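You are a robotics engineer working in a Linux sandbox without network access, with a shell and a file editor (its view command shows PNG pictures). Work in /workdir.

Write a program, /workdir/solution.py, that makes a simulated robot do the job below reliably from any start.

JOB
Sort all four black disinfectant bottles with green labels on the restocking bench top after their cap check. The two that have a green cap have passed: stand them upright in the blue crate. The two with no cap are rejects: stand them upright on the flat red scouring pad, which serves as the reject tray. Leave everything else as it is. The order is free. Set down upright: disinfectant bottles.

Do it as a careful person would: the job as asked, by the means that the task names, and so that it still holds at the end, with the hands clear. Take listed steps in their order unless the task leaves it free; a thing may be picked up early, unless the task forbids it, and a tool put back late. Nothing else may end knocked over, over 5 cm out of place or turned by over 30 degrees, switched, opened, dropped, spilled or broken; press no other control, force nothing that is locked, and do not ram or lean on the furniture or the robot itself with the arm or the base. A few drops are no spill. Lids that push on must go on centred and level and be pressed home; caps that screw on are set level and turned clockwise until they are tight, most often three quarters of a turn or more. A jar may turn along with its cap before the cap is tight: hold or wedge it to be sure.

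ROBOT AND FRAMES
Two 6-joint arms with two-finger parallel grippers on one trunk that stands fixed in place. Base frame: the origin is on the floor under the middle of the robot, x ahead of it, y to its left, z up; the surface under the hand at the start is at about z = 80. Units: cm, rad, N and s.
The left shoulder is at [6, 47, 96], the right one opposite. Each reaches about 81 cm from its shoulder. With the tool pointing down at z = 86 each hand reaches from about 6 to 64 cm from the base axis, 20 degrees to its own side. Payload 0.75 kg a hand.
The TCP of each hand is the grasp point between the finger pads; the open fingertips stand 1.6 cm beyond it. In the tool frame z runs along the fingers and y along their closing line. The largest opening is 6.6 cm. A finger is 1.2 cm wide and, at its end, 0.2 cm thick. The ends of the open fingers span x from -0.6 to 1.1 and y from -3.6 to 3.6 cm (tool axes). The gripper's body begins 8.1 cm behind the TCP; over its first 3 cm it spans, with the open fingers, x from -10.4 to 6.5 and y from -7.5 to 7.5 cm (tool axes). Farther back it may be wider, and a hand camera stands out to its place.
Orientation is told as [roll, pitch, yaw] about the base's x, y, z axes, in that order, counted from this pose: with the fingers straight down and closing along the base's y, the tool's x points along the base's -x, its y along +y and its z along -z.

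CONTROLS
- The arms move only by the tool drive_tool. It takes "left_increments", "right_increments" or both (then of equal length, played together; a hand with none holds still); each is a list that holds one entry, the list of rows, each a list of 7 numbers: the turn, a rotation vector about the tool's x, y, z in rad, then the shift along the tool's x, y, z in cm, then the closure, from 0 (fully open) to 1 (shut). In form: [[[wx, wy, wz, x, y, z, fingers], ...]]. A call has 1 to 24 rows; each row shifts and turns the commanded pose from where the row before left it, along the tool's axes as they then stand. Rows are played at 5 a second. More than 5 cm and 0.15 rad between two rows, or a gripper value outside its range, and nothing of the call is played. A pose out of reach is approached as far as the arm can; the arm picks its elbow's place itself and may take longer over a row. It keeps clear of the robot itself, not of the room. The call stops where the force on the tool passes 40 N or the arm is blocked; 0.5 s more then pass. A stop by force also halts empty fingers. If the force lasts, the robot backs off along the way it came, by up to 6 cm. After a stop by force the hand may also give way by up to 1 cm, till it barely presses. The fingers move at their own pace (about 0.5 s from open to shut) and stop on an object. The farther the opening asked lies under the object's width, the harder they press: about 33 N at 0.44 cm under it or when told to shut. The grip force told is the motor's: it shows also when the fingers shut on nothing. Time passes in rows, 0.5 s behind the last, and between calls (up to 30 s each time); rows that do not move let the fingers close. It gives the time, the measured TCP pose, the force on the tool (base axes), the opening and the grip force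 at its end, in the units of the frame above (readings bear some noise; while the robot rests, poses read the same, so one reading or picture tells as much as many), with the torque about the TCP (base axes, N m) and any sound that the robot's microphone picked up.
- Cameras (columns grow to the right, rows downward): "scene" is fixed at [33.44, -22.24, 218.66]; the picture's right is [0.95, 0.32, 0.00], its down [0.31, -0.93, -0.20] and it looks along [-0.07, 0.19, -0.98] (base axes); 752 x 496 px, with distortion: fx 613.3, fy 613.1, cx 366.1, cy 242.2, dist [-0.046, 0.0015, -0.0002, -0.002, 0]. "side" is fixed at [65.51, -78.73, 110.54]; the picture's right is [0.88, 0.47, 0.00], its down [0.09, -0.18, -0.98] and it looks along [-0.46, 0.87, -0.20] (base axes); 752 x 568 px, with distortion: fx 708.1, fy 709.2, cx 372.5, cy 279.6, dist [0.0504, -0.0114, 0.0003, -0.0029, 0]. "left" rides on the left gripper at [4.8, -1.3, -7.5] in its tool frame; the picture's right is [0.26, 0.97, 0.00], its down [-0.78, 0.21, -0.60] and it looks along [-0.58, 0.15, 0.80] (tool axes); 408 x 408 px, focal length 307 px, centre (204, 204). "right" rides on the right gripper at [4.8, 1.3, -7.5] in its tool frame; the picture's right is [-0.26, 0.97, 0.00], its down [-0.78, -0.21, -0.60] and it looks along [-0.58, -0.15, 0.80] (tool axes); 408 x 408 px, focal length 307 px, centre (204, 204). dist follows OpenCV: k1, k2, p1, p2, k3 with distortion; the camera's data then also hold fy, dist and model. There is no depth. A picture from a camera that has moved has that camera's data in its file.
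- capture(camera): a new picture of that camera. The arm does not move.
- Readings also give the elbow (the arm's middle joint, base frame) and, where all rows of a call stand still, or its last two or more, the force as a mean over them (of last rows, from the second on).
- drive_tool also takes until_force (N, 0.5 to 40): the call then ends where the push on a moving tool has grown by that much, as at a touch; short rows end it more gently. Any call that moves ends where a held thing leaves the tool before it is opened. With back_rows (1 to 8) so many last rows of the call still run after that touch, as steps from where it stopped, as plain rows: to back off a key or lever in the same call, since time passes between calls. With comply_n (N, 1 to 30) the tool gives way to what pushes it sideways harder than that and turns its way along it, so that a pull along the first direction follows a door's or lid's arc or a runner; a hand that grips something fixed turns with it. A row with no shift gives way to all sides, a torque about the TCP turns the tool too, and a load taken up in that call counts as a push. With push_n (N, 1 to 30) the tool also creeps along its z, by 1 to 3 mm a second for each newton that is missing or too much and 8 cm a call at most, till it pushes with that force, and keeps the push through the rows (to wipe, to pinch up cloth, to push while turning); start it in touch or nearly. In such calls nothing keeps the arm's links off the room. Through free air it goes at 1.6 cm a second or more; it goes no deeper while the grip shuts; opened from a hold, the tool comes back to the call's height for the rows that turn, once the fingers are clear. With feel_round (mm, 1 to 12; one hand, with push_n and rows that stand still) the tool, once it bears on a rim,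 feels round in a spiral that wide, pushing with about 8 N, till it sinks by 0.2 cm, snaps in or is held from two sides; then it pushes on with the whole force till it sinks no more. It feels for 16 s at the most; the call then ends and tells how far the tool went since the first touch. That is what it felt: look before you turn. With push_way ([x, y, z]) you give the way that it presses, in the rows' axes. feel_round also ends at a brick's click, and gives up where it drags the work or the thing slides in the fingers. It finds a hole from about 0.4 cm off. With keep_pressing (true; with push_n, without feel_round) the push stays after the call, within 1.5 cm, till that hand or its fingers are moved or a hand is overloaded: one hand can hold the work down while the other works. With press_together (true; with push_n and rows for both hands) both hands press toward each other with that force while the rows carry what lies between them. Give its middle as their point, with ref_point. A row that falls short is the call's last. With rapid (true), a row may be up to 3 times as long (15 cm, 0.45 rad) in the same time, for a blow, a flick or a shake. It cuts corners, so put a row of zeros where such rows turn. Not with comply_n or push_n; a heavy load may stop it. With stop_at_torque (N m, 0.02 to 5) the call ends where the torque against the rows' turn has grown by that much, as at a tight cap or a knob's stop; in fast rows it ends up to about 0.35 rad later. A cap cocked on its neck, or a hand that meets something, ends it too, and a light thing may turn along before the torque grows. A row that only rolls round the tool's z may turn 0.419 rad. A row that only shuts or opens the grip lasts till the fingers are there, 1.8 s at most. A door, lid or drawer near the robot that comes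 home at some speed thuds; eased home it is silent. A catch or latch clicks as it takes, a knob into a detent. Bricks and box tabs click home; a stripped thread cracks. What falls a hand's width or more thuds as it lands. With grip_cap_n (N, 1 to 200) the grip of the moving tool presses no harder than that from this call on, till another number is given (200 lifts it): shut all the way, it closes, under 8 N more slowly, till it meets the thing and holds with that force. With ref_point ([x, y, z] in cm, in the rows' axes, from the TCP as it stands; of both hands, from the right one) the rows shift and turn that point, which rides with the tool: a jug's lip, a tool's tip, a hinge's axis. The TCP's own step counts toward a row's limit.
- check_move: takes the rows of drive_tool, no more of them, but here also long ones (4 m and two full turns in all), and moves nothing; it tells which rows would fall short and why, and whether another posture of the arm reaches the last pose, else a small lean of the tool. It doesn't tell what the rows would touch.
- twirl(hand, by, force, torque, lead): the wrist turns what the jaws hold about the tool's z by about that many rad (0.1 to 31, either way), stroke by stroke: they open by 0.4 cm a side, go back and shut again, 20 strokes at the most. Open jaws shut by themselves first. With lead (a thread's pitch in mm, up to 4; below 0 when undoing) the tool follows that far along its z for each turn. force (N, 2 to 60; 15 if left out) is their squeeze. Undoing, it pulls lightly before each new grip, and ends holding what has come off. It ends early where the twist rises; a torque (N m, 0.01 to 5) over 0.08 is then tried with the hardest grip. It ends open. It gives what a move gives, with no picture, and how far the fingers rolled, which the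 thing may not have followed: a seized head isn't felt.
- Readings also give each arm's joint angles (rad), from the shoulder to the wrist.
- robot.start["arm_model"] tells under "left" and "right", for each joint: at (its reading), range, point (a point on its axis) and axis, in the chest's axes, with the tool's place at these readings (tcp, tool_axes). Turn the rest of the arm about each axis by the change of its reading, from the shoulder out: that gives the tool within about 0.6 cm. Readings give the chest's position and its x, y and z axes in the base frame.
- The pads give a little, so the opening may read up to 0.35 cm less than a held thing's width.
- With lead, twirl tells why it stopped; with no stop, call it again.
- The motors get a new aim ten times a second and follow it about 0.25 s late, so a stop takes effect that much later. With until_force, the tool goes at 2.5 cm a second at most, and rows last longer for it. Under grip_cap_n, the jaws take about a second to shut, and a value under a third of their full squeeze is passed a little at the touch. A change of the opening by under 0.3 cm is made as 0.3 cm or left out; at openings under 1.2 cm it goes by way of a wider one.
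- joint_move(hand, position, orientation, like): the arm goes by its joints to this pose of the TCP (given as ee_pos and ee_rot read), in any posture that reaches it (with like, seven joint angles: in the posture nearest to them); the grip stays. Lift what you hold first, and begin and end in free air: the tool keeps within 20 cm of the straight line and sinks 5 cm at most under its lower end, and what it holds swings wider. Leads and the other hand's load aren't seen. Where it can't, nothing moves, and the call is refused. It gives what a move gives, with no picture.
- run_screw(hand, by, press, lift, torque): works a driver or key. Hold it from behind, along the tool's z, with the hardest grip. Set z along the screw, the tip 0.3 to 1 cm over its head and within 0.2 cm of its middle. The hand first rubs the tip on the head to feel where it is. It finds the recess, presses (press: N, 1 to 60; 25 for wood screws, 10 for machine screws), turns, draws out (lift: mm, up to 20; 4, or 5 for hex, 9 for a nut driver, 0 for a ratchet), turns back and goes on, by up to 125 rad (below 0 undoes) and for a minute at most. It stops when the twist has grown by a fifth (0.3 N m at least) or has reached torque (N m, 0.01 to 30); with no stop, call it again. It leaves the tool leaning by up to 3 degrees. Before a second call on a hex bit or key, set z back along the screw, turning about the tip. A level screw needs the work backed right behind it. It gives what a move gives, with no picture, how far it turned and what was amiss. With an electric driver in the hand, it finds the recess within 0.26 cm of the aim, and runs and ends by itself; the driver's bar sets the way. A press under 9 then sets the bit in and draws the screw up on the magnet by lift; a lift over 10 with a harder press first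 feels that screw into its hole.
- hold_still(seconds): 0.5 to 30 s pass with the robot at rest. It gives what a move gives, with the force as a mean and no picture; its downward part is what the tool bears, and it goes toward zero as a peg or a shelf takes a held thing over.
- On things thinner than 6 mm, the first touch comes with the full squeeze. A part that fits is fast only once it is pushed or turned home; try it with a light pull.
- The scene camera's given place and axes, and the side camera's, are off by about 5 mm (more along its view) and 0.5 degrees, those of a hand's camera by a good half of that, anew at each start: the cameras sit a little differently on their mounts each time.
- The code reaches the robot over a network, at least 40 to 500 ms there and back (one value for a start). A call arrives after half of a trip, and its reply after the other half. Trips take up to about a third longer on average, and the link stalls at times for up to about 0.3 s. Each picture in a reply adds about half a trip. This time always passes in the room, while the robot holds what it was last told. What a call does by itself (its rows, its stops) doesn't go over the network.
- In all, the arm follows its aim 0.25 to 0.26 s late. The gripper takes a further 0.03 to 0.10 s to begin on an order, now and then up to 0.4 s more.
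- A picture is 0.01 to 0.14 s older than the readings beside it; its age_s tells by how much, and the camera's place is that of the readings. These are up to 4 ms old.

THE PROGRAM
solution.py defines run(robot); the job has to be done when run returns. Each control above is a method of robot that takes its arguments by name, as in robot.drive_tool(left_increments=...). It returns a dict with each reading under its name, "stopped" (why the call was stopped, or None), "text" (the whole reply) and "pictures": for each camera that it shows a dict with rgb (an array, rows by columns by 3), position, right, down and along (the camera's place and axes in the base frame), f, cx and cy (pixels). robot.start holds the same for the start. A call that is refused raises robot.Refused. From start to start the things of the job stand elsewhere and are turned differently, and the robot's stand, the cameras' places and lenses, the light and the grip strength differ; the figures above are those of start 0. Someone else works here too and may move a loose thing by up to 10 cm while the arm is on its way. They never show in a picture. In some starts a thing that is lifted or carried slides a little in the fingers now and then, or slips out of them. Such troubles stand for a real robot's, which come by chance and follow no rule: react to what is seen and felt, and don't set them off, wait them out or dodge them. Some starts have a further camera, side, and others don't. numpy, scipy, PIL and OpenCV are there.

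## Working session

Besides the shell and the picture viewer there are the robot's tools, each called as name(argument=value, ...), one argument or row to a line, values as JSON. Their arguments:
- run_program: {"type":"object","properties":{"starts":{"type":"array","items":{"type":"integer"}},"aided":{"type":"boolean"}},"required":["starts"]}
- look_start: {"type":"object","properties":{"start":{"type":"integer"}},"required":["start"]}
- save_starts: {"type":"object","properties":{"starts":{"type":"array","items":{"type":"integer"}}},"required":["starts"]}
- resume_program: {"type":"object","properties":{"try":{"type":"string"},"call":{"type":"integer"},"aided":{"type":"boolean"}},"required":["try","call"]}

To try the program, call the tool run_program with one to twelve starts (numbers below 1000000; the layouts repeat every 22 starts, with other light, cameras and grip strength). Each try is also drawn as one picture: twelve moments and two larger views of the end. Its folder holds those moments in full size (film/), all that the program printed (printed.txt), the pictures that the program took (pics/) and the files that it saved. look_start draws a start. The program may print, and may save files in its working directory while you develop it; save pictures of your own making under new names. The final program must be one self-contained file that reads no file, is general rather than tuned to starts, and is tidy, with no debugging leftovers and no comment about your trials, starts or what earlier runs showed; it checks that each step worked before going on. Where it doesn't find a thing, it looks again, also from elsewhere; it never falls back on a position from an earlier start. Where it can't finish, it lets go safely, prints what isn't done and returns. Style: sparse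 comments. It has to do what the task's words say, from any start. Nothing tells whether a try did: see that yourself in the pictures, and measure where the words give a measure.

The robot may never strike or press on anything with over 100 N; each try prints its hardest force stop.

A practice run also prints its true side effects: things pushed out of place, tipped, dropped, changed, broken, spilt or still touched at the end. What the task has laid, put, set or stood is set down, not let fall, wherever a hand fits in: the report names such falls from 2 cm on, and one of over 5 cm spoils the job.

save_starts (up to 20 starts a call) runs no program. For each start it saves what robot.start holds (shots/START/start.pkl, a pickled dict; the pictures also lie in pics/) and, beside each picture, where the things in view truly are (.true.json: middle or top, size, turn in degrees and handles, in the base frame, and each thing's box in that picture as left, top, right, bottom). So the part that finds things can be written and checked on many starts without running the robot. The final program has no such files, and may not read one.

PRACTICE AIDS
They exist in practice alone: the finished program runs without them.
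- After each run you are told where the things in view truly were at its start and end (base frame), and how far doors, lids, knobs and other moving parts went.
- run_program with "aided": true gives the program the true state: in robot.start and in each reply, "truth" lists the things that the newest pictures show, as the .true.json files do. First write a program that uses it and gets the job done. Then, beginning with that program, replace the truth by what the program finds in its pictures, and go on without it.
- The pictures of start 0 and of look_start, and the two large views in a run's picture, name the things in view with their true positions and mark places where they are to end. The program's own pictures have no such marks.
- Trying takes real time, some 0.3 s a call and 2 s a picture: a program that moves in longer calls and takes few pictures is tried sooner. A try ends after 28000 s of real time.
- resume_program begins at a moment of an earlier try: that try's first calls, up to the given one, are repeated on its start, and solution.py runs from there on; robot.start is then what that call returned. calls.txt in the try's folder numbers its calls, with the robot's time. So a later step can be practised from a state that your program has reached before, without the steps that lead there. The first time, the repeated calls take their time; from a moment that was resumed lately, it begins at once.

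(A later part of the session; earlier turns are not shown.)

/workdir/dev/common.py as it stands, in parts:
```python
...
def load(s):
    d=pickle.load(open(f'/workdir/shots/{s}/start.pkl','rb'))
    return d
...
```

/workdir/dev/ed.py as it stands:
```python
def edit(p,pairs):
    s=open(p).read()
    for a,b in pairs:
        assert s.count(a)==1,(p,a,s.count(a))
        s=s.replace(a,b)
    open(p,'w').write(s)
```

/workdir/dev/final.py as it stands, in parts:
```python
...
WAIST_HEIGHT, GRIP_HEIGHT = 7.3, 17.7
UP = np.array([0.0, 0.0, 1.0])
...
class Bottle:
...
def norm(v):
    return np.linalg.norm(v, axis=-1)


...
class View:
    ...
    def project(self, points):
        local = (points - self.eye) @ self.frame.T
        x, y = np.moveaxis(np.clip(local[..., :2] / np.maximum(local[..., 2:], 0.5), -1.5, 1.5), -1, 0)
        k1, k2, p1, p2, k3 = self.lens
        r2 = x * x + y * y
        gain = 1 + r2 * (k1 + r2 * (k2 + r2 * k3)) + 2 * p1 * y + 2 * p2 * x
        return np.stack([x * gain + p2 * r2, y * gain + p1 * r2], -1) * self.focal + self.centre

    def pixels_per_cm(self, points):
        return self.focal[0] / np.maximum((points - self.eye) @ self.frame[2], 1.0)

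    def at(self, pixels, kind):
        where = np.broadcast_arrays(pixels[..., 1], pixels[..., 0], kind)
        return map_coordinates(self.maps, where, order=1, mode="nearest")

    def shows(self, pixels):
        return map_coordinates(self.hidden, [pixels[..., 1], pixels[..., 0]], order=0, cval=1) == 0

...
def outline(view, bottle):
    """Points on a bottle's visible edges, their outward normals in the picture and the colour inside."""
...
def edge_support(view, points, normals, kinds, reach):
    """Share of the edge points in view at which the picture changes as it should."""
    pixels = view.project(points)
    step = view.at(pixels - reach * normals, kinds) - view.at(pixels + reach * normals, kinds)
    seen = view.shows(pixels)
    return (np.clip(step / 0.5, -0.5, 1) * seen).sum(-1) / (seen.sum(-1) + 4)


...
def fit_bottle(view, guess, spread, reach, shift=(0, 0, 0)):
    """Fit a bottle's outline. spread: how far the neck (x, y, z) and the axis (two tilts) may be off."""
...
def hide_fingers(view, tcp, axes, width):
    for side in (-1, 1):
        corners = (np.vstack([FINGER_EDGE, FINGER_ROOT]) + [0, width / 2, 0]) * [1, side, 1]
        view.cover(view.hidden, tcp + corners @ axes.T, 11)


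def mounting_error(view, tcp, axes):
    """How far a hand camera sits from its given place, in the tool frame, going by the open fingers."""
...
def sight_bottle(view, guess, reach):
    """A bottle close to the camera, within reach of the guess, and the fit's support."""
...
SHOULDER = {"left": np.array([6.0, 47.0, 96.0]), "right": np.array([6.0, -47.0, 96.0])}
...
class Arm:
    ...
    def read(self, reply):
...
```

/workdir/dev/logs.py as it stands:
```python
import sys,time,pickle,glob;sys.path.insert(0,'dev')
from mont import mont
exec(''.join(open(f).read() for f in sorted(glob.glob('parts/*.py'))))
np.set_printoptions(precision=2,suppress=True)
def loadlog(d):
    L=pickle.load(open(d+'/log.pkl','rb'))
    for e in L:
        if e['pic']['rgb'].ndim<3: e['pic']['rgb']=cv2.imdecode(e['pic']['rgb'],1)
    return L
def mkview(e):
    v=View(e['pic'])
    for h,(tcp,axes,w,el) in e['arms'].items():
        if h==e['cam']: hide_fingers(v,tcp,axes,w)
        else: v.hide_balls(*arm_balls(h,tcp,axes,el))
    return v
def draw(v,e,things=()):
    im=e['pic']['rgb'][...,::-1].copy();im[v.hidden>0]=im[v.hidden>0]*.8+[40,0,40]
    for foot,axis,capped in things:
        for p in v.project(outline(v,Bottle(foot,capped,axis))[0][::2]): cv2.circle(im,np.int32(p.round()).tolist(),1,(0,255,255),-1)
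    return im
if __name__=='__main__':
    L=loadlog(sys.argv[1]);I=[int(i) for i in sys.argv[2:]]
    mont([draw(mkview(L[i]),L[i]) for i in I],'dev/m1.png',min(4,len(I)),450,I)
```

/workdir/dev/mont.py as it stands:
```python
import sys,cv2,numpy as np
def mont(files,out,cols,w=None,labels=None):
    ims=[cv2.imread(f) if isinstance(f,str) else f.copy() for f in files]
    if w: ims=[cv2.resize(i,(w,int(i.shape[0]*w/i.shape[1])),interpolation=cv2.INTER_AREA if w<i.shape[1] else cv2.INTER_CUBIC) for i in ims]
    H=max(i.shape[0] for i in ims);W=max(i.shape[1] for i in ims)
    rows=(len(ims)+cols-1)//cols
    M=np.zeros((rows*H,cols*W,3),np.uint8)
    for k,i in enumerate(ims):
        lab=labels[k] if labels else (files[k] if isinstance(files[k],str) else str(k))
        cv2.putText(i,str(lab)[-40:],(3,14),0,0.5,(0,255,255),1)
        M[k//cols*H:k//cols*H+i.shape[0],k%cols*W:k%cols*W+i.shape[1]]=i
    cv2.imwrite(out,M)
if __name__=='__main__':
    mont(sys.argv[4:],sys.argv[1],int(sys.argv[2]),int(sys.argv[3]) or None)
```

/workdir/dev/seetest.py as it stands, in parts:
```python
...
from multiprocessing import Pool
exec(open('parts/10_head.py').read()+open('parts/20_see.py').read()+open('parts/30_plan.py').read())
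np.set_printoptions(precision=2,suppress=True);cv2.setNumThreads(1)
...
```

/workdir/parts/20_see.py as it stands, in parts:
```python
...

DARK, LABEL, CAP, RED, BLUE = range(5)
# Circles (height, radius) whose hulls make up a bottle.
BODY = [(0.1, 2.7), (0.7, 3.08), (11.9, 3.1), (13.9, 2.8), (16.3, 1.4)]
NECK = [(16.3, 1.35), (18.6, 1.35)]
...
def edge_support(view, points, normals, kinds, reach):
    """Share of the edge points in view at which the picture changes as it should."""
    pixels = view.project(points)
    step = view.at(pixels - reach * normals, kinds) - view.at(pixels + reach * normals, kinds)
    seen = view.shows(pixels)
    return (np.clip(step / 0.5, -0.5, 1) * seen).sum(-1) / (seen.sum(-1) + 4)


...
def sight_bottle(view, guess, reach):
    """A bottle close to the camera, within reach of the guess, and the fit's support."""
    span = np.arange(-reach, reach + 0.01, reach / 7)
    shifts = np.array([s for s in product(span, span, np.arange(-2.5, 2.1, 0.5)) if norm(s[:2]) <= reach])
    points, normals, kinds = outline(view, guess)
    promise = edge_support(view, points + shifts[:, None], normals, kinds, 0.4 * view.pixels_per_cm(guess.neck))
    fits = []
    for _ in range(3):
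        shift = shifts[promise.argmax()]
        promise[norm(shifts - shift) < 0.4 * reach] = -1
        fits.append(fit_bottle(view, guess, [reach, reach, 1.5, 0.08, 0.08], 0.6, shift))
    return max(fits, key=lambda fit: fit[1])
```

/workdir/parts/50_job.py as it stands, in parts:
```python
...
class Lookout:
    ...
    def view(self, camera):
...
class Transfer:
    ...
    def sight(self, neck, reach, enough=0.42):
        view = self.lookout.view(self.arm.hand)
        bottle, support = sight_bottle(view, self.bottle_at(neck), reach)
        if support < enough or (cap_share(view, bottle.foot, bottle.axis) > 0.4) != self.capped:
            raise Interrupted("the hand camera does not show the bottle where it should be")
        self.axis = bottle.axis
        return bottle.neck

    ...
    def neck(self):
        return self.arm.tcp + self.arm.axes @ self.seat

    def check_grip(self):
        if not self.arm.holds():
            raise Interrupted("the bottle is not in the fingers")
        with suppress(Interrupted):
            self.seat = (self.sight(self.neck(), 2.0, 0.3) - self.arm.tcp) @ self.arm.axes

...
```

View /workdir/dev/m1.png

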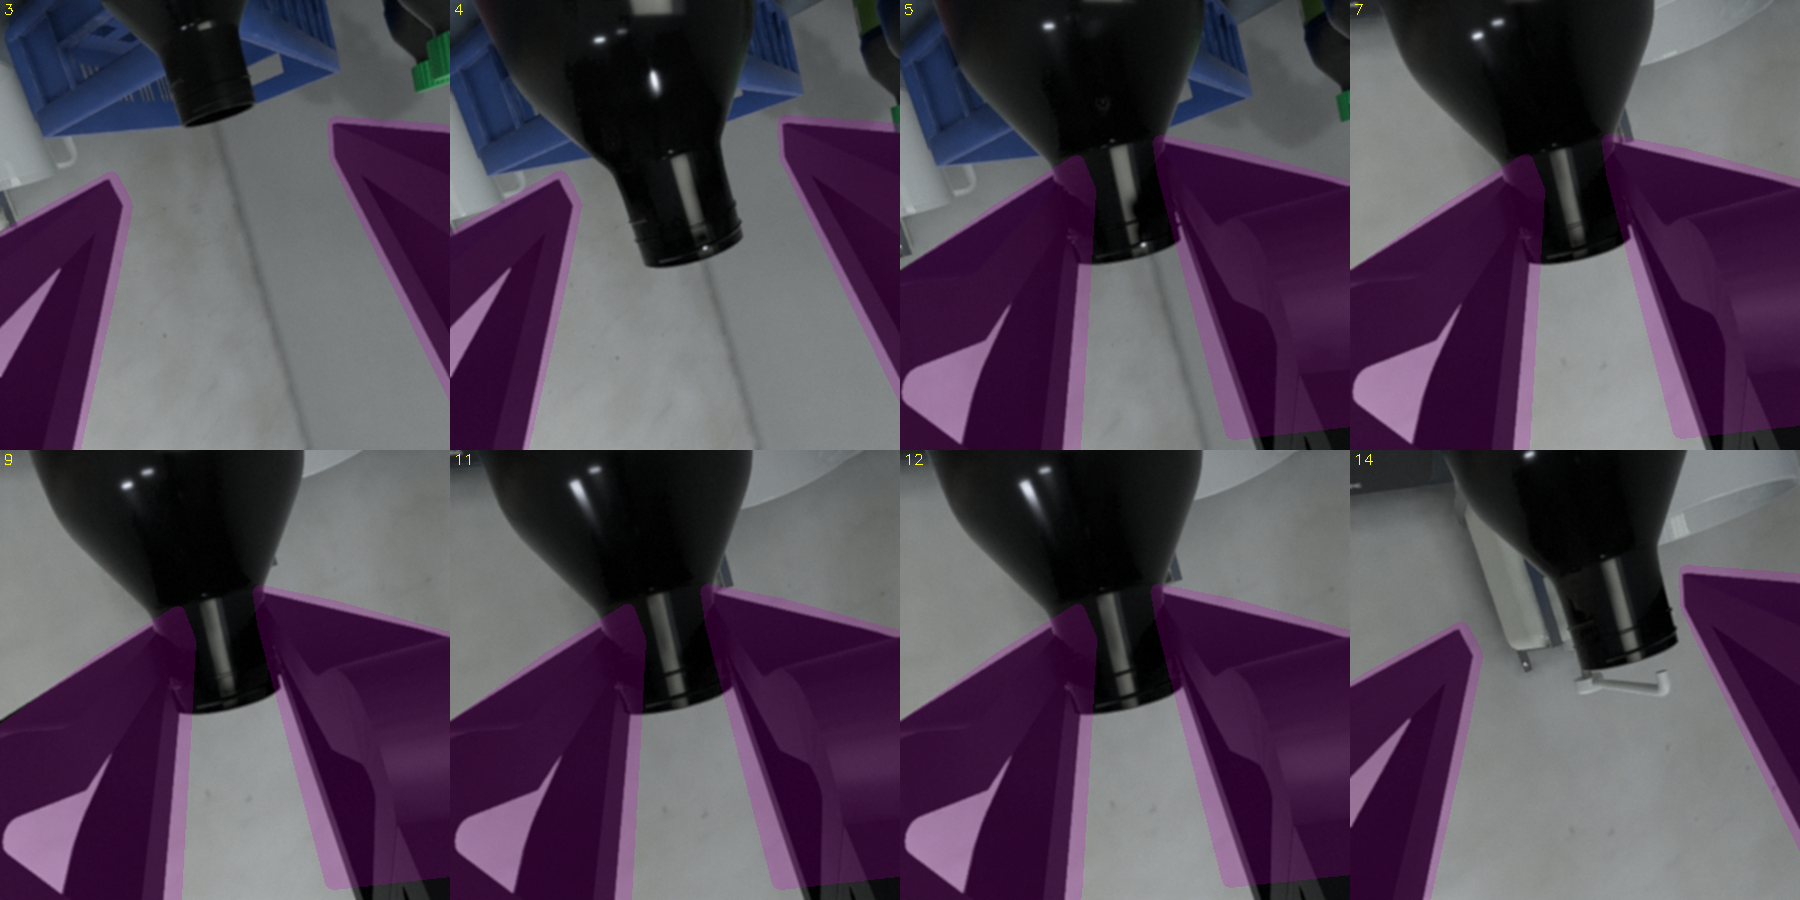

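```bash
cd /workdir && cat dev/regress.py; cat > dev/t4.py <<'E'
import sys;sys.path.insert(0,'dev')
from logs import *
L=loadlog(sys.argv[1]);hand=sys.argv[2];capped=bool(int(sys.argv[3]));I=[int(i) for i in sys.argv[4:]]
M=np.median([mounting_error(View(e['pic']),*e['arms'][hand][:2]) for e in L if e['cam']==hand and e['arms'][hand][2]>6.4],0);print(M)
ims=[];names=[]
for i in I:
    e=L[i];tcp,axes,w,_=e['arms'][hand];v=View(e['pic']);v.eye+=axes@M;hide_fingers(v,tcp,axes,w)
    guess=Bottle(tcp+axes@[.07,.11,-.33]-GRIP_HEIGHT*UP,capped);reach=2.
    span = np.arange(-reach, reach + 0.01, reach / 7)
    shifts = np.array([s for s in product(span, span, np.arange(-2.5, 2.1, 0.5)) if norm(s[:2]) <= reach])
    points, normals, kinds = outline(v, guess)
    promise = edge_support(v, points + shifts[:, None], normals, kinds, 0.4 * v.pixels_per_cm(guess.neck))
    for k in range(4):
        shift = shifts[promise.argmax()] if k<3 else np.zeros(3);p=promise.max()
        promise[norm(shifts - shift) < 0.4 * reach] = -1
        b,s=fit_bottle(v, guess, [reach, reach, 1.5, 0.08, 0.08], 0.6, shift)
        n=v.shows(v.project(outline(v,b)[0])).sum()
        print(i,shift,round(p,2),(b.neck-tcp)@axes,np.degrees(b.axis[:2]),round(s,2),n)
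        im=draw(v,e)
        for q in v.project(outline(v,b)[0]): cv2.circle(im,np.int32(q.round()).tolist(),2,(0,255,255),-1)
        ims.append(im);names.append(f'{i} {s:.2f}')
mont(ims,'dev/m1.png',4,400,names)
E
python3 dev/t4.py runs/019_start113 right 0 5 7
```

```text
import sys,re;sys.path.insert(0,'dev')
from logs import *
from multiprocessing import Pool
cv2.setNumThreads(1)
num=lambda s:np.array([float(x) for x in s.replace(',',' ').split()])
def one(d):
    L=loadlog(d);T=open(d+'/trace.txt').read().split('\n');o=[d]
    if 'p' in sys.argv[2]:
        P=[];hints=[]
        for i,e in enumerate(L):
            if e['cam']=='scene' and all(a[0][0]<26 and a[0][2]>106 and abs(a[0][1])>30 for a in e['arms'].values()):
                w=spot_missing(mkview(e),World([],NOWHERE,NOWHERE),Clues(hints,[],'m' in sys.argv[2]));hints=w.bottles;P.append(np.r_[w.pad,w.crate,len(w.bottles)+10*sum(b.lies for b in w.bottles)])
        P=np.array(P);D=P-P[0];D[:,[2,5]]=np.degrees((D[:,[2,5]]+np.pi/2)%np.pi-np.pi/2)
        o.append(f'n{len(P)} dev {np.abs(D[:,:6]).max(0)} nb {P[:,6].astype(int)}')
    if 'h' in sys.argv[2]:
        S=[]
        for l in T:
            if l.startswith('move'): capped=abs(num(re.findall(r'\[([^]]*)\]',l)[1])[2]-98.9)<.05
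            if l.startswith('  sight'):
                i=int(l.split()[1]);a=[num(x) for x in re.findall(r'\[([^]]*)\]',l)]
                if i%2: continue
                v=mkview(L[i]);b,s=sight_bottle(v,Bottle(a[0]-GRIP_HEIGHT*UP,capped),1.5);n=b.neck;c=cap_share(v,n-GRIP_HEIGHT*UP)
                S.append((s,c if capped else 1,0 if capped else c,norm(n-a[0])))
        S=np.array(S);o.append(f'hand n{len(S)} sup {S[:,0].min():.2f} {np.median(S[:,0]):.2f} cap {S[:,1].min():.2f} open {S[:,2].max():.2f} d {np.median(S[:,3]):.2f} {S[:,3].max():.2f}')
    return ' '.join(o)
if __name__=='__main__':
    for r in Pool(2).imap(one,sorted(glob.glob(sys.argv[1]))): print(r,flush=True)
[-0.03  0.07  0.13]
5 [0.86 0.57 0.  ] 0.88 [ 0.23  0.03 -0.38] [ 0.56 -0.28] 0.47 24
5 [ 0.29 -0.    0.  ] 0.87 [ 0.04  0.04 -0.33] [ 0.03 -0.02] 0.64 24
5 [-0.57 -0.86  0.  ] 0.85 [ 0.37  0.07 -0.69] [ 0.09 -0.03] 0.66 20
5 [0. 0. 0.] 0.85 [ 0.19 -0.01 -0.44] [ 0.19 -0.11] 0.65 25
7 [ 0.29 -0.57 -2.5 ] 0.87 [ 2.63 -0.37  0.12] [-0.24  0.47] 0.5 29
7 [-0.57 -0.86 -2.5 ] 0.86 [ 2.76 -0.39 -0.25] [-0.42  0.52] 0.48 28
7 [ 1.43 -0.   -2.5 ] 0.85 [ 1.53 -0.4   2.81] [-0.16  0.46] 0.59 37
7 [0. 0. 0.] 0.84 [ 0.29  0.08 -0.59] [-0.17  0.12] 0.81 23
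```

View /workdir/dev/m1.png

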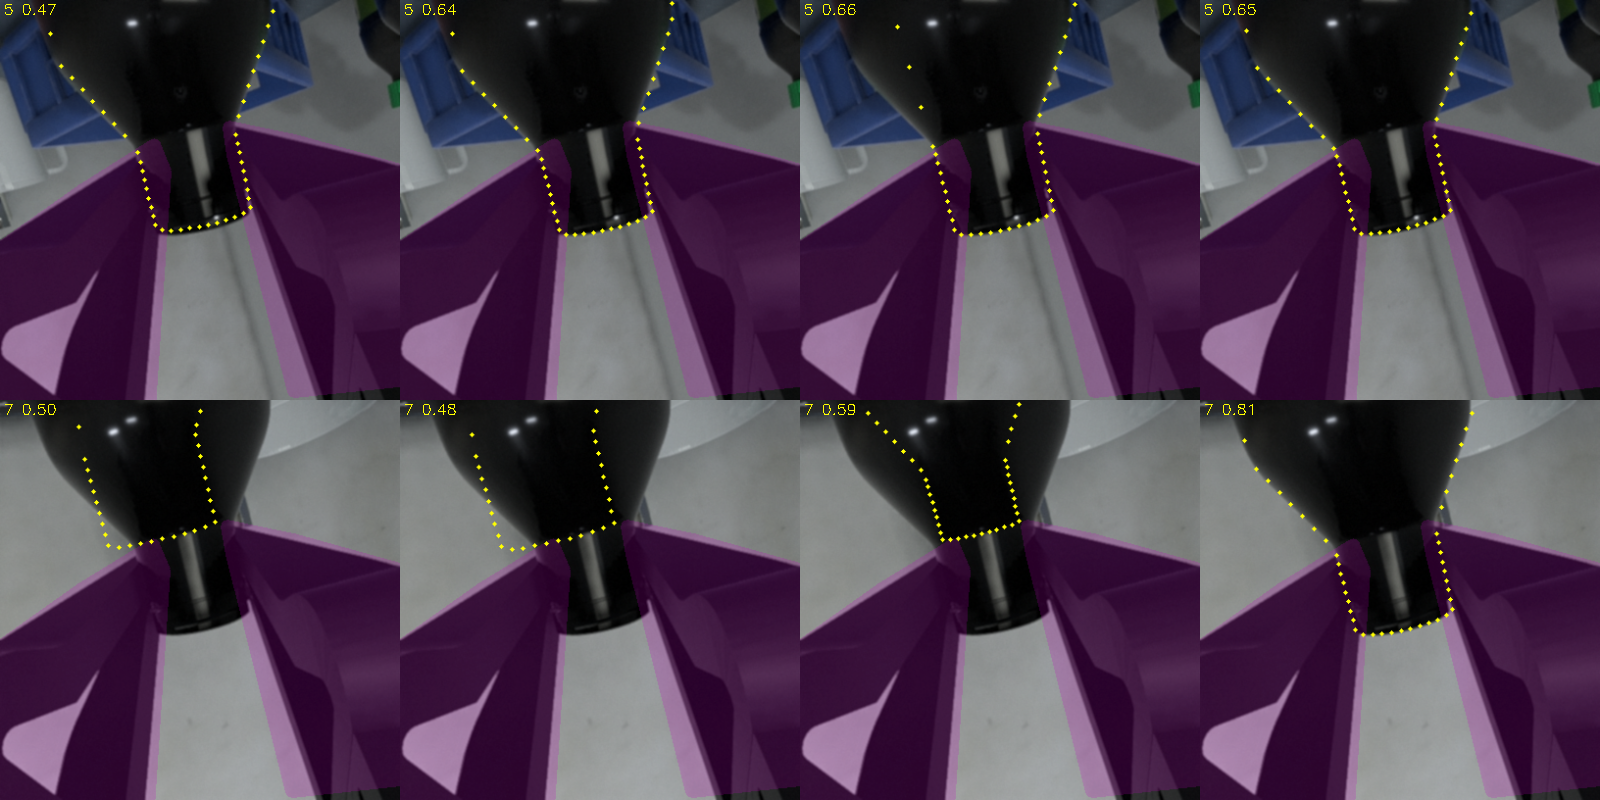

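```bash
cd /workdir && nproc && cat > dev/sights.py <<'E'
import sys,re;sys.path.insert(0,'dev')
from logs import *
import logs
from multiprocessing import Pool
cv2.setNumThreads(1)
num=lambda s:np.array([float(x) for x in s.replace(',',' ').split()])
def items(d):
    L=loadlog(d);T=open(d+'/trace.txt').read().split('\n');M={}
    for hand in SHOULDER:
        ms=[mounting_error(View(e['pic']),*e['arms'][hand][:2]) for e in L if e['cam']==hand and e['arms'][hand][2]>6.4][:6]
        M[hand]=np.median(ms,0) if ms else np.zeros(3)
    for l in T:
        if l.startswith('survey'): B=[(c=='C',num(x)) for c,x in re.findall(r'([oC])\[([^]]*)\]',l)]
        if l.startswith('move'):
            pick=num(re.findall(r'\[([^]]*)\]',l)[0]);capped=min(B,key=lambda b:norm(b[1][:2]-pick[:2]))[0];k=0
        if l.startswith('  sight'):
            i=int(l.split()[1]);a=[num(x) for x in re.findall(r'\[([^]]*)\]',l)];e=L[i];hand=e['cam']
            tcp,axes,w,_=e['arms'][hand];v=View(e['pic']);v.eye+=axes@M[hand];hide_fingers(v,tcp,axes,w)
            yield dict(d=d,i=i,e=e,v=v,neck=a[0],guess=a[0]-a[1],capped=capped,reach=3.5 if k==0 else 2.,w=w,lean=pick[4],k=k,tcp=tcp,axes=axes);k+=1
def fits(it,n=6):
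    v=it['v'];reach=it['reach'];guess=Bottle(it['guess']-GRIP_HEIGHT*UP,it['capped'])
    span = np.arange(-reach, reach + 0.01, reach / 7)
    shifts = np.array([s for s in product(span, span, np.arange(-2.5, 2.1, 0.5)) if norm(s[:2]) <= reach])
    points, normals, kinds = outline(v, guess)
    promise = edge_support(v, points + shifts[:, None], normals, kinds, 0.4 * v.pixels_per_cm(guess.neck))
    out=[]
    for k in range(n+1):
        shift = shifts[promise.argmax()] if k else it['neck']-it['guess']
        promise[norm(shifts - shift) < 0.6 * reach] = -1
        b,s=fit_bottle(v, guess, [reach, reach, 1.5, 0.08, 0.08], 0.6, shift)
        p,nn,kk=outline(v,b);px=v.project(p);seen=v.shows(px);ppc=v.pixels_per_cm(b.neck)
        prof=np.array([v.at(px+r*nn,kk) for r in (-.4*ppc,-2.5,2.5,.4*ppc)])[:,seen]
        out.append(dict(off=norm(b.neck-it['neck']),s=s,prof=prof,kinds=kk[seen]))
    return out
def one(d):
    R=[]
    for it in items(d):
        if d.endswith('019_start113') and it['i'] in (7,9,11,12): it['neck']=it['guess']=it['tcp']+it['axes']@[.2,0,-.45]
        R.append({**{k:it[k] for k in ('d','i','capped','w','lean','k')},'fits':fits(it)})
    return R
if __name__=='__main__':
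    R=sum(Pool(2).map(one,sorted(glob.glob(sys.argv[1]))),[]);pickle.dump(R,open('dev/fits.pkl','wb'));print(len(R))
E
time python3 dev/sights.py 'runs/0[01]9_*'
```

```text
2
757
real	1m4.885s
user	2m5.145s
sys	0m2.011s
```

```bash
cd /workdir && cat > dev/t5.py <<'E'
import pickle,numpy as np
np.set_printoptions(precision=2,suppress=True,linewidth=150)
R=pickle.load(open('dev/fits.pkl','rb'))
T=np.hstack([r['fits'][0]['prof'][:,r['fits'][0]['kinds']==0] for r in R])
print('true',np.percentile(T,[1,10,50,90,97,99],axis=1).T)
F=np.hstack([f['prof'][:,f['kinds']==0] for r in R for f in r['fits'] if f['off']>1.3 and f['s']>.42])
print('false',np.percentile(F,[1,10,50,90,97,99],axis=1).T)
def ev(name,fn):
    S=[]
    for r in R:
        sc=[fn(f['prof'],f['kinds']).sum()/(len(f['kinds'])+4) for f in r['fits']]
        t=max([s for s,f in zip(sc,r['fits']) if f['off']<.7]+[sc[0]]);f=max([s for s,f in zip(sc,r['fits']) if f['off']>1.3],default=0)
        S.append((t,f,t-f))
    S=np.array(S);print(name,'true',np.percentile(S[:,0],[0,1,5,50]),'false',np.percentile(S[:,1],[50,95,99,100]),'margin',np.percentile(S[:,2],[0,1,5,50]));return S
S=ev('now',lambda p,k:np.clip((p[1]-p[2])/.5,-.5,1))
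for i in np.argsort(S[:,2])[:12]: r=R[i];print(r['d'],r['i'],r['capped'],r['w'],round(r['lean'],2),r['k'],S[i])
for c in (1.8,2.1,2.4,2.7): ev(f'clip{c}',lambda p,k:np.clip((np.minimum(p[1],c)-np.minimum(p[2],c))/.5,-.5,1))
for c in (1.5,2.,2.5,3): ev(f'tanh{c}',lambda p,k:np.clip((c*np.tanh(p[1]/c)-c*np.tanh(p[2]/c))/.42,-.5,1))
E
python3 dev/t5.py
```

```text
true [[ 0.23  1.21  1.75  3.3   3.63  3.83]
 [-0.01  0.51  1.15  3.01  3.55  3.77]
 [-0.49 -0.09  0.25  0.96  1.53  2.01]
 [-0.58 -0.12  0.2   0.95  1.64  2.1 ]]
false [[-0.19  0.91  2.27  3.36  3.52  3.63]
 [-0.29  0.42  2.01  3.21  3.47  3.62]
 [-0.4   0.01  1.42  2.71  3.14  3.46]
 [-0.43 -0.05  0.89  2.43  3.    3.63]]
now true [0.32 0.5  0.56 0.75] false [0.23 0.49 0.58 0.75] margin [-0.09  0.07  0.2   0.53]
runs/009_start106 17 False 2.77 0.96 4 [ 0.32  0.41 -0.09]
runs/009_start106 7 False 2.77 0.96 4 [ 0.51  0.54 -0.03]
runs/009_start106 51 False 2.76 0.96 4 [ 0.58  0.61 -0.03]
runs/019_start119 16 False 6.59 0.87 0 [ 0.64  0.65 -0.01]
runs/019_start108 20 False 2.72 0.7 4 [0.44 0.44 0.  ]
runs/019_start111 27 False 2.56 0.44 6 [0.55 0.51 0.04]
runs/009_start106 15 False 2.77 0.96 3 [0.56 0.52 0.04]
runs/019_start117 43 True 3.38 0.52 8 [0.54 0.48 0.05]
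runs/009_start106 71 False 2.7 0.96 4 [0.58 0.5  0.08]
runs/019_start113 14 False 6.6 1.13 8 [0.87 0.75 0.12]
runs/009_start106 107 False 2.55 1.05 4 [0.69 0.58 0.12]
runs/009_start106 113 False 2.69 1.05 3 [0.66 0.53 0.13]
clip1.8 true [0.32 0.5  0.56 0.75] false [0.18 0.41 0.49 0.72] margin [-0.02  0.1   0.24  0.59]
clip2.1 true [0.32 0.51 0.56 0.75] false [0.19 0.43 0.51 0.74] margin [-0.02  0.11  0.24  0.57]
clip2.4 true [0.32 0.5  0.56 0.75] false [0.21 0.45 0.53 0.75] margin [-0.02  0.1   0.22  0.56]
clip2.7 true [0.32 0.5  0.56 0.75] false [0.22 0.46 0.56 0.75] margin [-0.02  0.08  0.21  0.54]
tanh1.5 true [0.32 0.48 0.56 0.74] false [0.17 0.39 0.48 0.72] margin [0.   0.11 0.24 0.59]
tanh2.0 true [0.32 0.5  0.57 0.75] false [0.2  0.42 0.5  0.75] margin [-0.01  0.1   0.24  0.57]
tanh2.5 true [0.32 0.5  0.57 0.76] false [0.21 0.44 0.53 0.75] margin [-0.03  0.09  0.22  0.56]
tanh3 true [0.32 0.5  0.58 0.76] false [0.22 0.46 0.54 0.75] margin [-0.04  0.08  0.22  0.55]
```

```bash
cd /workdir && cat > dev/t6.py <<'E'
import sys;sys.path.insert(0,'dev')
from sights import *
ims=[];names=[]
for a in sys.argv[1:]:
    d,I=a.split(':');I=[int(i) for i in I.split(',')]
    for it in items('runs/'+d):
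        if it['i'] in I:
            v=it['v'];im=draw(v,it['e']);b,s=sight_bottle(v,Bottle(it['guess']-GRIP_HEIGHT*UP,it['capped']),it['reach'])
            for q in v.project(outline(v,b)[0]): cv2.circle(im,np.int32(q.round()).tolist(),2,(0,255,255),-1)
            ims.append(im);names.append(f"{d[-3:]} {it['i']} {s:.2f} {(b.neck-it['tcp'])@it['axes']}")
mont(ims,'dev/m1.png',4,400,names)
E
python3 dev/t6.py 009_start106:17,7,51 019_start119:16 019_start108:20 019_start111:27 019_start117:43 019_start113:14
cat >> dev/t5.py <<'E'
sq=lambda p,c=2.:c*np.tanh(p/c)
fine=lambda p:np.clip((sq(p[1])-sq(p[2]))/.42,-.5,1)
for d in (.5,.7,.9):
    coarse=lambda p:np.clip((sq(p[0])-sq(p[3]))/d,-.5,1)
    ev(f'coarse{d}',lambda p,k:coarse(p))
    ev(f'mean{d}',lambda p,k:(fine(p)+coarse(p))/2)
    S=ev(f'min{d}',lambda p,k:np.minimum(fine(p),coarse(p)))
    ev(f'mean{d} out',lambda p,k:(fine(p)+coarse(p))/2-np.clip((np.minimum(p[2],p[3])-1.7)/.8,0,1))
E
python3 dev/t5.py | tail -12
```

```text
coarse0.5 true [0.39 0.58 0.65 0.79] false [0.37 0.66 0.75 0.82] margin [-0.15 -0.01  0.13  0.44]
mean0.5 true [0.41 0.56 0.62 0.76] false [0.3  0.51 0.59 0.73] margin [-0.07  0.09  0.2   0.5 ]
min0.5 true [0.27 0.44 0.52 0.7 ] false [0.15 0.38 0.46 0.64] margin [-0.05  0.11  0.26  0.58]
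mean0.5 out true [0.41 0.51 0.62 0.76] false [0.19 0.47 0.58 0.73] margin [-0.09  0.08  0.22  0.61]
coarse0.7 true [0.38 0.57 0.63 0.77] false [0.34 0.62 0.72 0.77] margin [-0.1  -0.    0.15  0.46]
mean0.7 true [0.41 0.55 0.61 0.75] false [0.28 0.5  0.58 0.72] margin [-0.04  0.1   0.2   0.51]
min0.7 true [0.28 0.44 0.51 0.69] false [0.15 0.36 0.46 0.63] margin [-0.03  0.11  0.25  0.57]
mean0.7 out true [0.39 0.5  0.6  0.75] false [0.18 0.45 0.57 0.72] margin [-0.08  0.09  0.23  0.61]
coarse0.9 true [0.38 0.55 0.61 0.75] false [0.31 0.58 0.67 0.73] margin [-0.09 -0.    0.15  0.47]
mean0.9 true [0.41 0.54 0.6  0.74] false [0.26 0.48 0.56 0.71] margin [-0.03  0.1   0.21  0.51]
min0.9 true [0.28 0.43 0.5  0.68] false [0.14 0.35 0.44 0.62] margin [-0.04  0.11  0.24  0.56]
mean0.9 out true [0.36 0.49 0.59 0.74] false [0.16 0.44 0.55 0.71] margin [-0.07  0.08  0.22  0.6 ]
```

View /workdir/dev/m1.png

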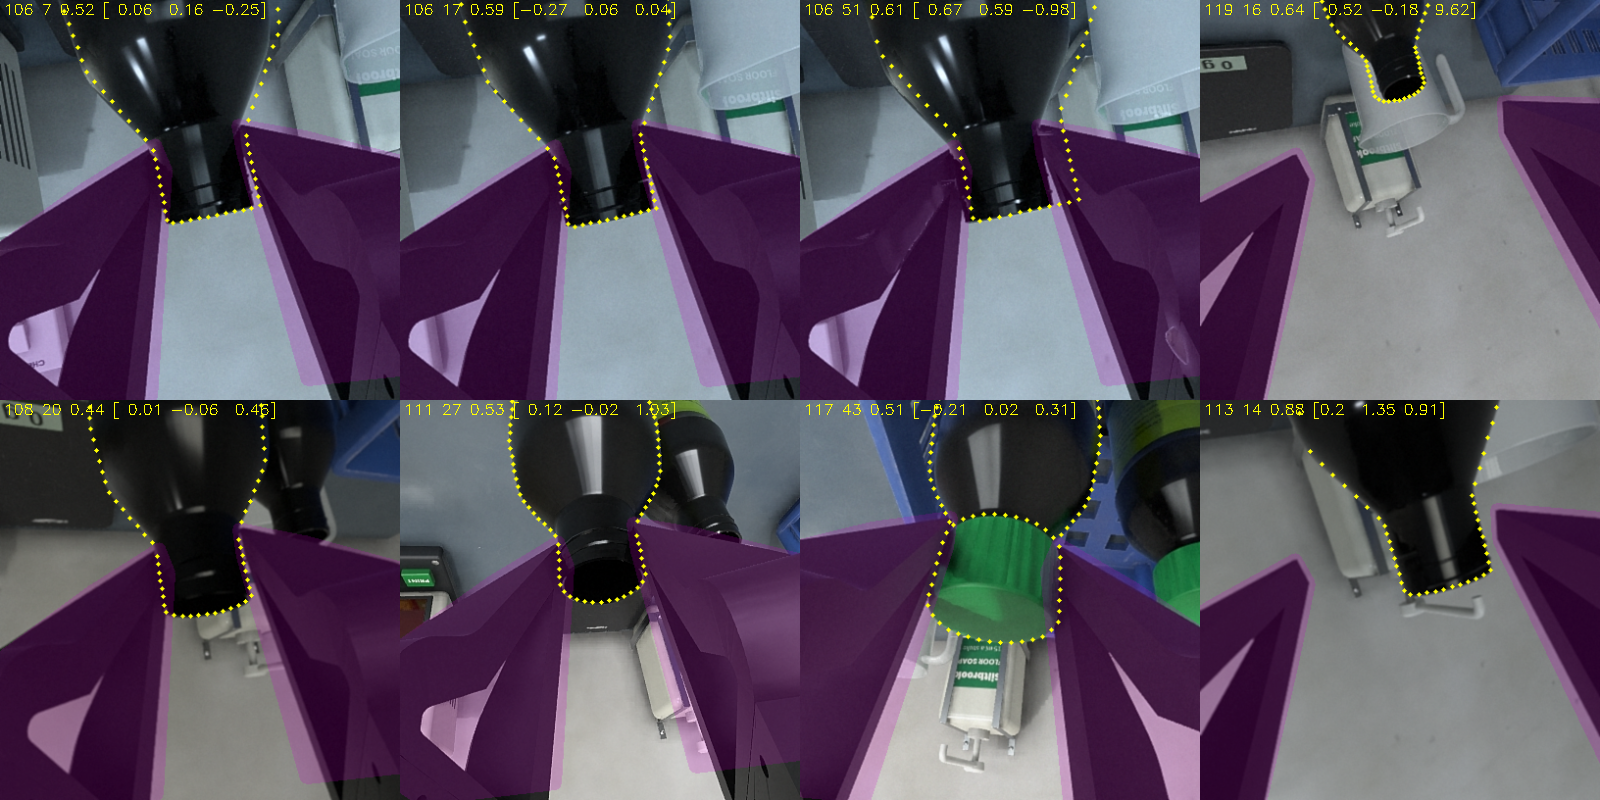

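```bash
cd /workdir && python3 - <<'E'
import sys;sys.path.insert(0,'dev')
from ed import edit
edit('parts/20_see.py',[('''    step = view.at(pixels - reach * normals, kinds) - view.at(pixels + reach * normals, kinds)
    seen = view.shows(pixels)
    return (np.clip(step / 0.5, -0.5, 1) * seen).sum(-1) / (seen.sum(-1) + 4)
''','''    inner, outer = (np.minimum(view.at(pixels + way * normals, kinds), BLACK) for way in (-reach, reach))
    seen = view.shows(pixels)
    return (np.clip((inner - outer) / 0.5, -0.5, 1) * seen).sum(-1) / (seen.sum(-1) + 4)
'''),
('DARK, LABEL, CAP, RED, BLUE = range(5)\n','DARK, LABEL, CAP, RED, BLUE = range(5)\nBLACK = 2.1  # beyond this darkness, differences are only gloss\n'),
('''    fits = []
    for _ in range(3):
        shift = shifts[promise.argmax()]
        promise[norm(shifts - shift) < 0.4 * reach] = -1
        fits.append(fit_bottle(view, guess, [reach, reach, 1.5, 0.08, 0.08], 0.6, shift))
    return max(fits, key=lambda fit: fit[1])
''','''    seeds, spread = [np.zeros(3)], [reach, reach, 1.5, 0.08, 0.08]
    for _ in range(3):
        seeds.append(shifts[promise.argmax()])
        promise[norm(shifts - seeds[-1]) < 0.4 + 0.3 * reach] = -1
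    fits = [fit_bottle(view, guess, spread, 0.6, seed) for seed in seeds]
    return max(fits, key=lambda fit: fit[1] - 0.04 * norm((fit[0].neck - guess.neck) / spread[:3]) ** 2)
''')])
edit('parts/50_job.py',[('self.sight(self.neck(), 2.0, 0.3)','self.sight(self.neck(), 0.7, 0.3)')])
E
cat > dev/t7.py <<'E'
import sys;sys.path.insert(0,'dev')
from sights import *
def one(d):
    o=[];seat=None;S=[]
    for it in items(d):
        held=it['w']<5
        if not held: seat=np.array([-.35,0,.6*np.cos(it['lean'])])
        g=it['tcp']+it['axes']@seat if held else it['guess']
        b,s=sight_bottle(it['v'],Bottle(g-GRIP_HEIGHT*UP,it['capped']),.7 if held else it['reach'])
        new=(b.neck-it['tcp'])@it['axes'];old=(it['neck']-it['tcp'])@it['axes']
        if norm(new-old)>.45 or s<.47 or held and norm(new-seat)>.7: o.append(f"{d[5:]}:{it['i']} k{it['k']} w{it['w']} lean{it['lean']:.2f} prev{seat} old{old} new{new} {s:.2f}")
        if held: seat=new
    return o
if __name__=='__main__':
    for o in Pool(2).imap(one,sorted(sum((glob.glob(a) for a in sys.argv[1:]),[]))):
        for l in o: print(l)
E
python3 dev/t7.py 'runs/0[01]9_*' 'runs/015*'; python3 dev/seetest.py | tail -12
```

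```text
009_start101:34 k0 w6.59 lean0.26 prev[-0.35  0.    0.58] old[-1.96  0.34  8.73] new[-1.81  0.3   8.03] 0.67
009_start103:22 k0 w6.59 lean0.26 prev[-0.35  0.    0.58] old[-1.63 -1.33  8.52] new[-1.98 -0.99  8.43] 0.75
009_start104:28 k0 w6.6 lean0.26 prev[-0.35  0.    0.58] old[-2.89 -0.87  7.76] new[-3.02 -0.81  8.26] 0.68
009_start104:38 k0 w6.6 lean0.26 prev[-0.35  0.    0.58] old[-2.78 -0.47  7.52] new[-2.8  -0.49  8.01] 0.71
009_start106:17 k4 w2.77 lean0.96 prev[-0.3   0.04  0.07] old[ 0.48  0.42 -0.85] new[-0.27  0.04  0.04] 0.60
009_start106:48 k1 w6.57 lean0.96 prev[-0.35  0.    0.34] old[ 1.46 -0.04  5.47] new[ 0.81 -0.07  5.05] 0.68
009_start106:61 k3 w2.42 lean0.96 prev[-0.35  0.    0.34] old[1.65 0.03 0.77] new[ 1.16 -0.07  0.97] 0.54
009_start106:90 k6 w2.56 lean0.96 prev[-0.35  0.    0.34] old[1.63 0.04 1.26] new[1.43 0.03 1.37] 0.54
009_start106:98 k3 w2.41 lean1.05 prev[-0.35  0.    0.3 ] old[ 1.69 -0.01  0.69] new[ 0.69 -0.2   0.85] 0.57
009_start106:107 k4 w2.55 lean1.05 prev[-0.35  0.    0.3 ] old[ 0.54 -0.01  0.73] new[ 0.51 -0.02  0.75] 0.69
009_start106:113 k3 w2.69 lean1.05 prev[-0.35  0.    0.3 ] old[-0.08  0.14 -0.22] new[-0.42  0.06  0.16] 0.66
009_start107:5 k3 w2.6 lean0.52 prev[-0.35  0.    0.52] old[ 0.65 -0.01  1.99] new[ 0.64 -0.03  2.04] 0.89
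009_start107:43 k7 w3.37 lean0.35 prev[-0.14  0.    0.74] old[-0.33  0.04  1.21] new[-0.15 -0.02  0.74] 0.56
009_start49:23 k1 w6.6 lean0.26 prev[-0.35  0.    0.58] old[-1.15 -0.16  4.54] new[-0.76  0.05  3.64] 0.79
009_start49:37 k1 w6.54 lean0.44 prev[-0.35  0.    0.54] old[-0.57  0.07  4.14] new[-0.72  0.04  4.65] 0.80
009_start49:43 k6 w3.41 lean0.44 prev[-0.47 -0.03  0.85] old[-0.31  0.02  0.72] new[-0.49 -0.02  1.13] 0.55
015_start105:25 k3 w3.5 lean0.26 prev[-0.35  0.    0.58] old[0.51 0.03 2.09] new[0.53 0.03 2.08] 0.63
015_start107:22 k4 w2.86 lean0.44 prev[-0.21 -0.1   0.33] old[ 0.13 -0.01 -0.01] new[-0.31 -0.12  0.43] 0.51
019_start108:20 k4 w2.72 lean0.70 prev[ 0.07 -0.15  0.36] old[-0.   -0.06  0.45] new[ 0.03 -0.07  0.44] 0.44
019_start108:22 k5 w6.6 lean0.70 prev[-0.35  0.    0.46] old[ 0.65 -0.11  0.59] new[ 0.19 -0.15  0.28] 0.61
019_start109:43 k1 w6.57 lean0.26 prev[-0.35  0.    0.58] old[-0.38  0.24  3.53] new[-0.49  0.22  3.97] 0.75
019_start112:19 k5 w2.67 lean0.52 prev[-0.19 -0.13  0.46] old[-0.1  -0.07  0.44] new[0.24 0.08 0.75] 0.59
019_start112:21 k6 w6.58 lean0.52 prev[-0.35  0.    0.52] old[ 0.57 -0.14  0.47] new[-0.24 -0.16  0.31] 0.56
019_start113:5 k3 w2.44 lean1.13 prev[-0.35  0.    0.26] old[ 0.07  0.11 -0.33] new[-0.35 -0.01  0.11] 0.56
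019_start113:7 k4 w2.42 lean1.13 prev[-0.35 -0.01  0.11] old[ 1.52 -0.4   2.83] new[-0.25 -0.03  0.04] 0.76
019_start113:9 k5 w2.42 lean1.13 prev[-0.25 -0.03  0.04] old[ 1.4  -0.57  3.29] new[-0.15 -0.04 -0.03] 0.80
019_start113:11 k6 w2.35 lean1.13 prev[-0.15 -0.04 -0.03] old[ 2.23 -0.51  1.68] new[-0.08  0.03 -0.15] 0.77
019_start113:12 k7 w2.35 lean1.13 prev[-0.08  0.03 -0.15] old[ 2.68 -0.44  0.47] new[-0.02  0.05 -0.23] 0.80
019_start113:26 k0 w6.6 lean0.26 prev[-0.35  0.    0.58] old[-3.51  0.03  9.39] new[-3.39 -0.07  8.66] 0.71
019_start116:6 k4 w2.64 lean0.44 prev[-0.35  0.    0.54] old[ 0.8  -0.03  2.3 ] new[ 0.76 -0.02  2.35] 0.92
019_start118:5 k3 w2.62 lean0.35 prev[-0.35  0.    0.56] old[ 0.51 -0.04  1.72] new[ 0.48 -0.05  1.77] 0.79
735 [0.36 0.41 0.43 0.45 0.53 0.62] 5 [0.84 0.47 0.4  0.34 0.32] 155.48917174339294
```

```bash
cd /workdir && sed -i "s/b,s=sight_bottle(v,Bottle(it\['guess'\]-GRIP_HEIGHT\*UP,it\['capped'\]),it\['reach'\])/b,s=sight_bottle(v,Bottle(it['guess']-GRIP_HEIGHT*UP,it['capped']),it['reach'] if it['w']>5 else .7)/" dev/t6.py && python3 dev/t6.py 009_start106:48,61,90,98,107,51 019_start112:19,21
```

```text
(no output)
```

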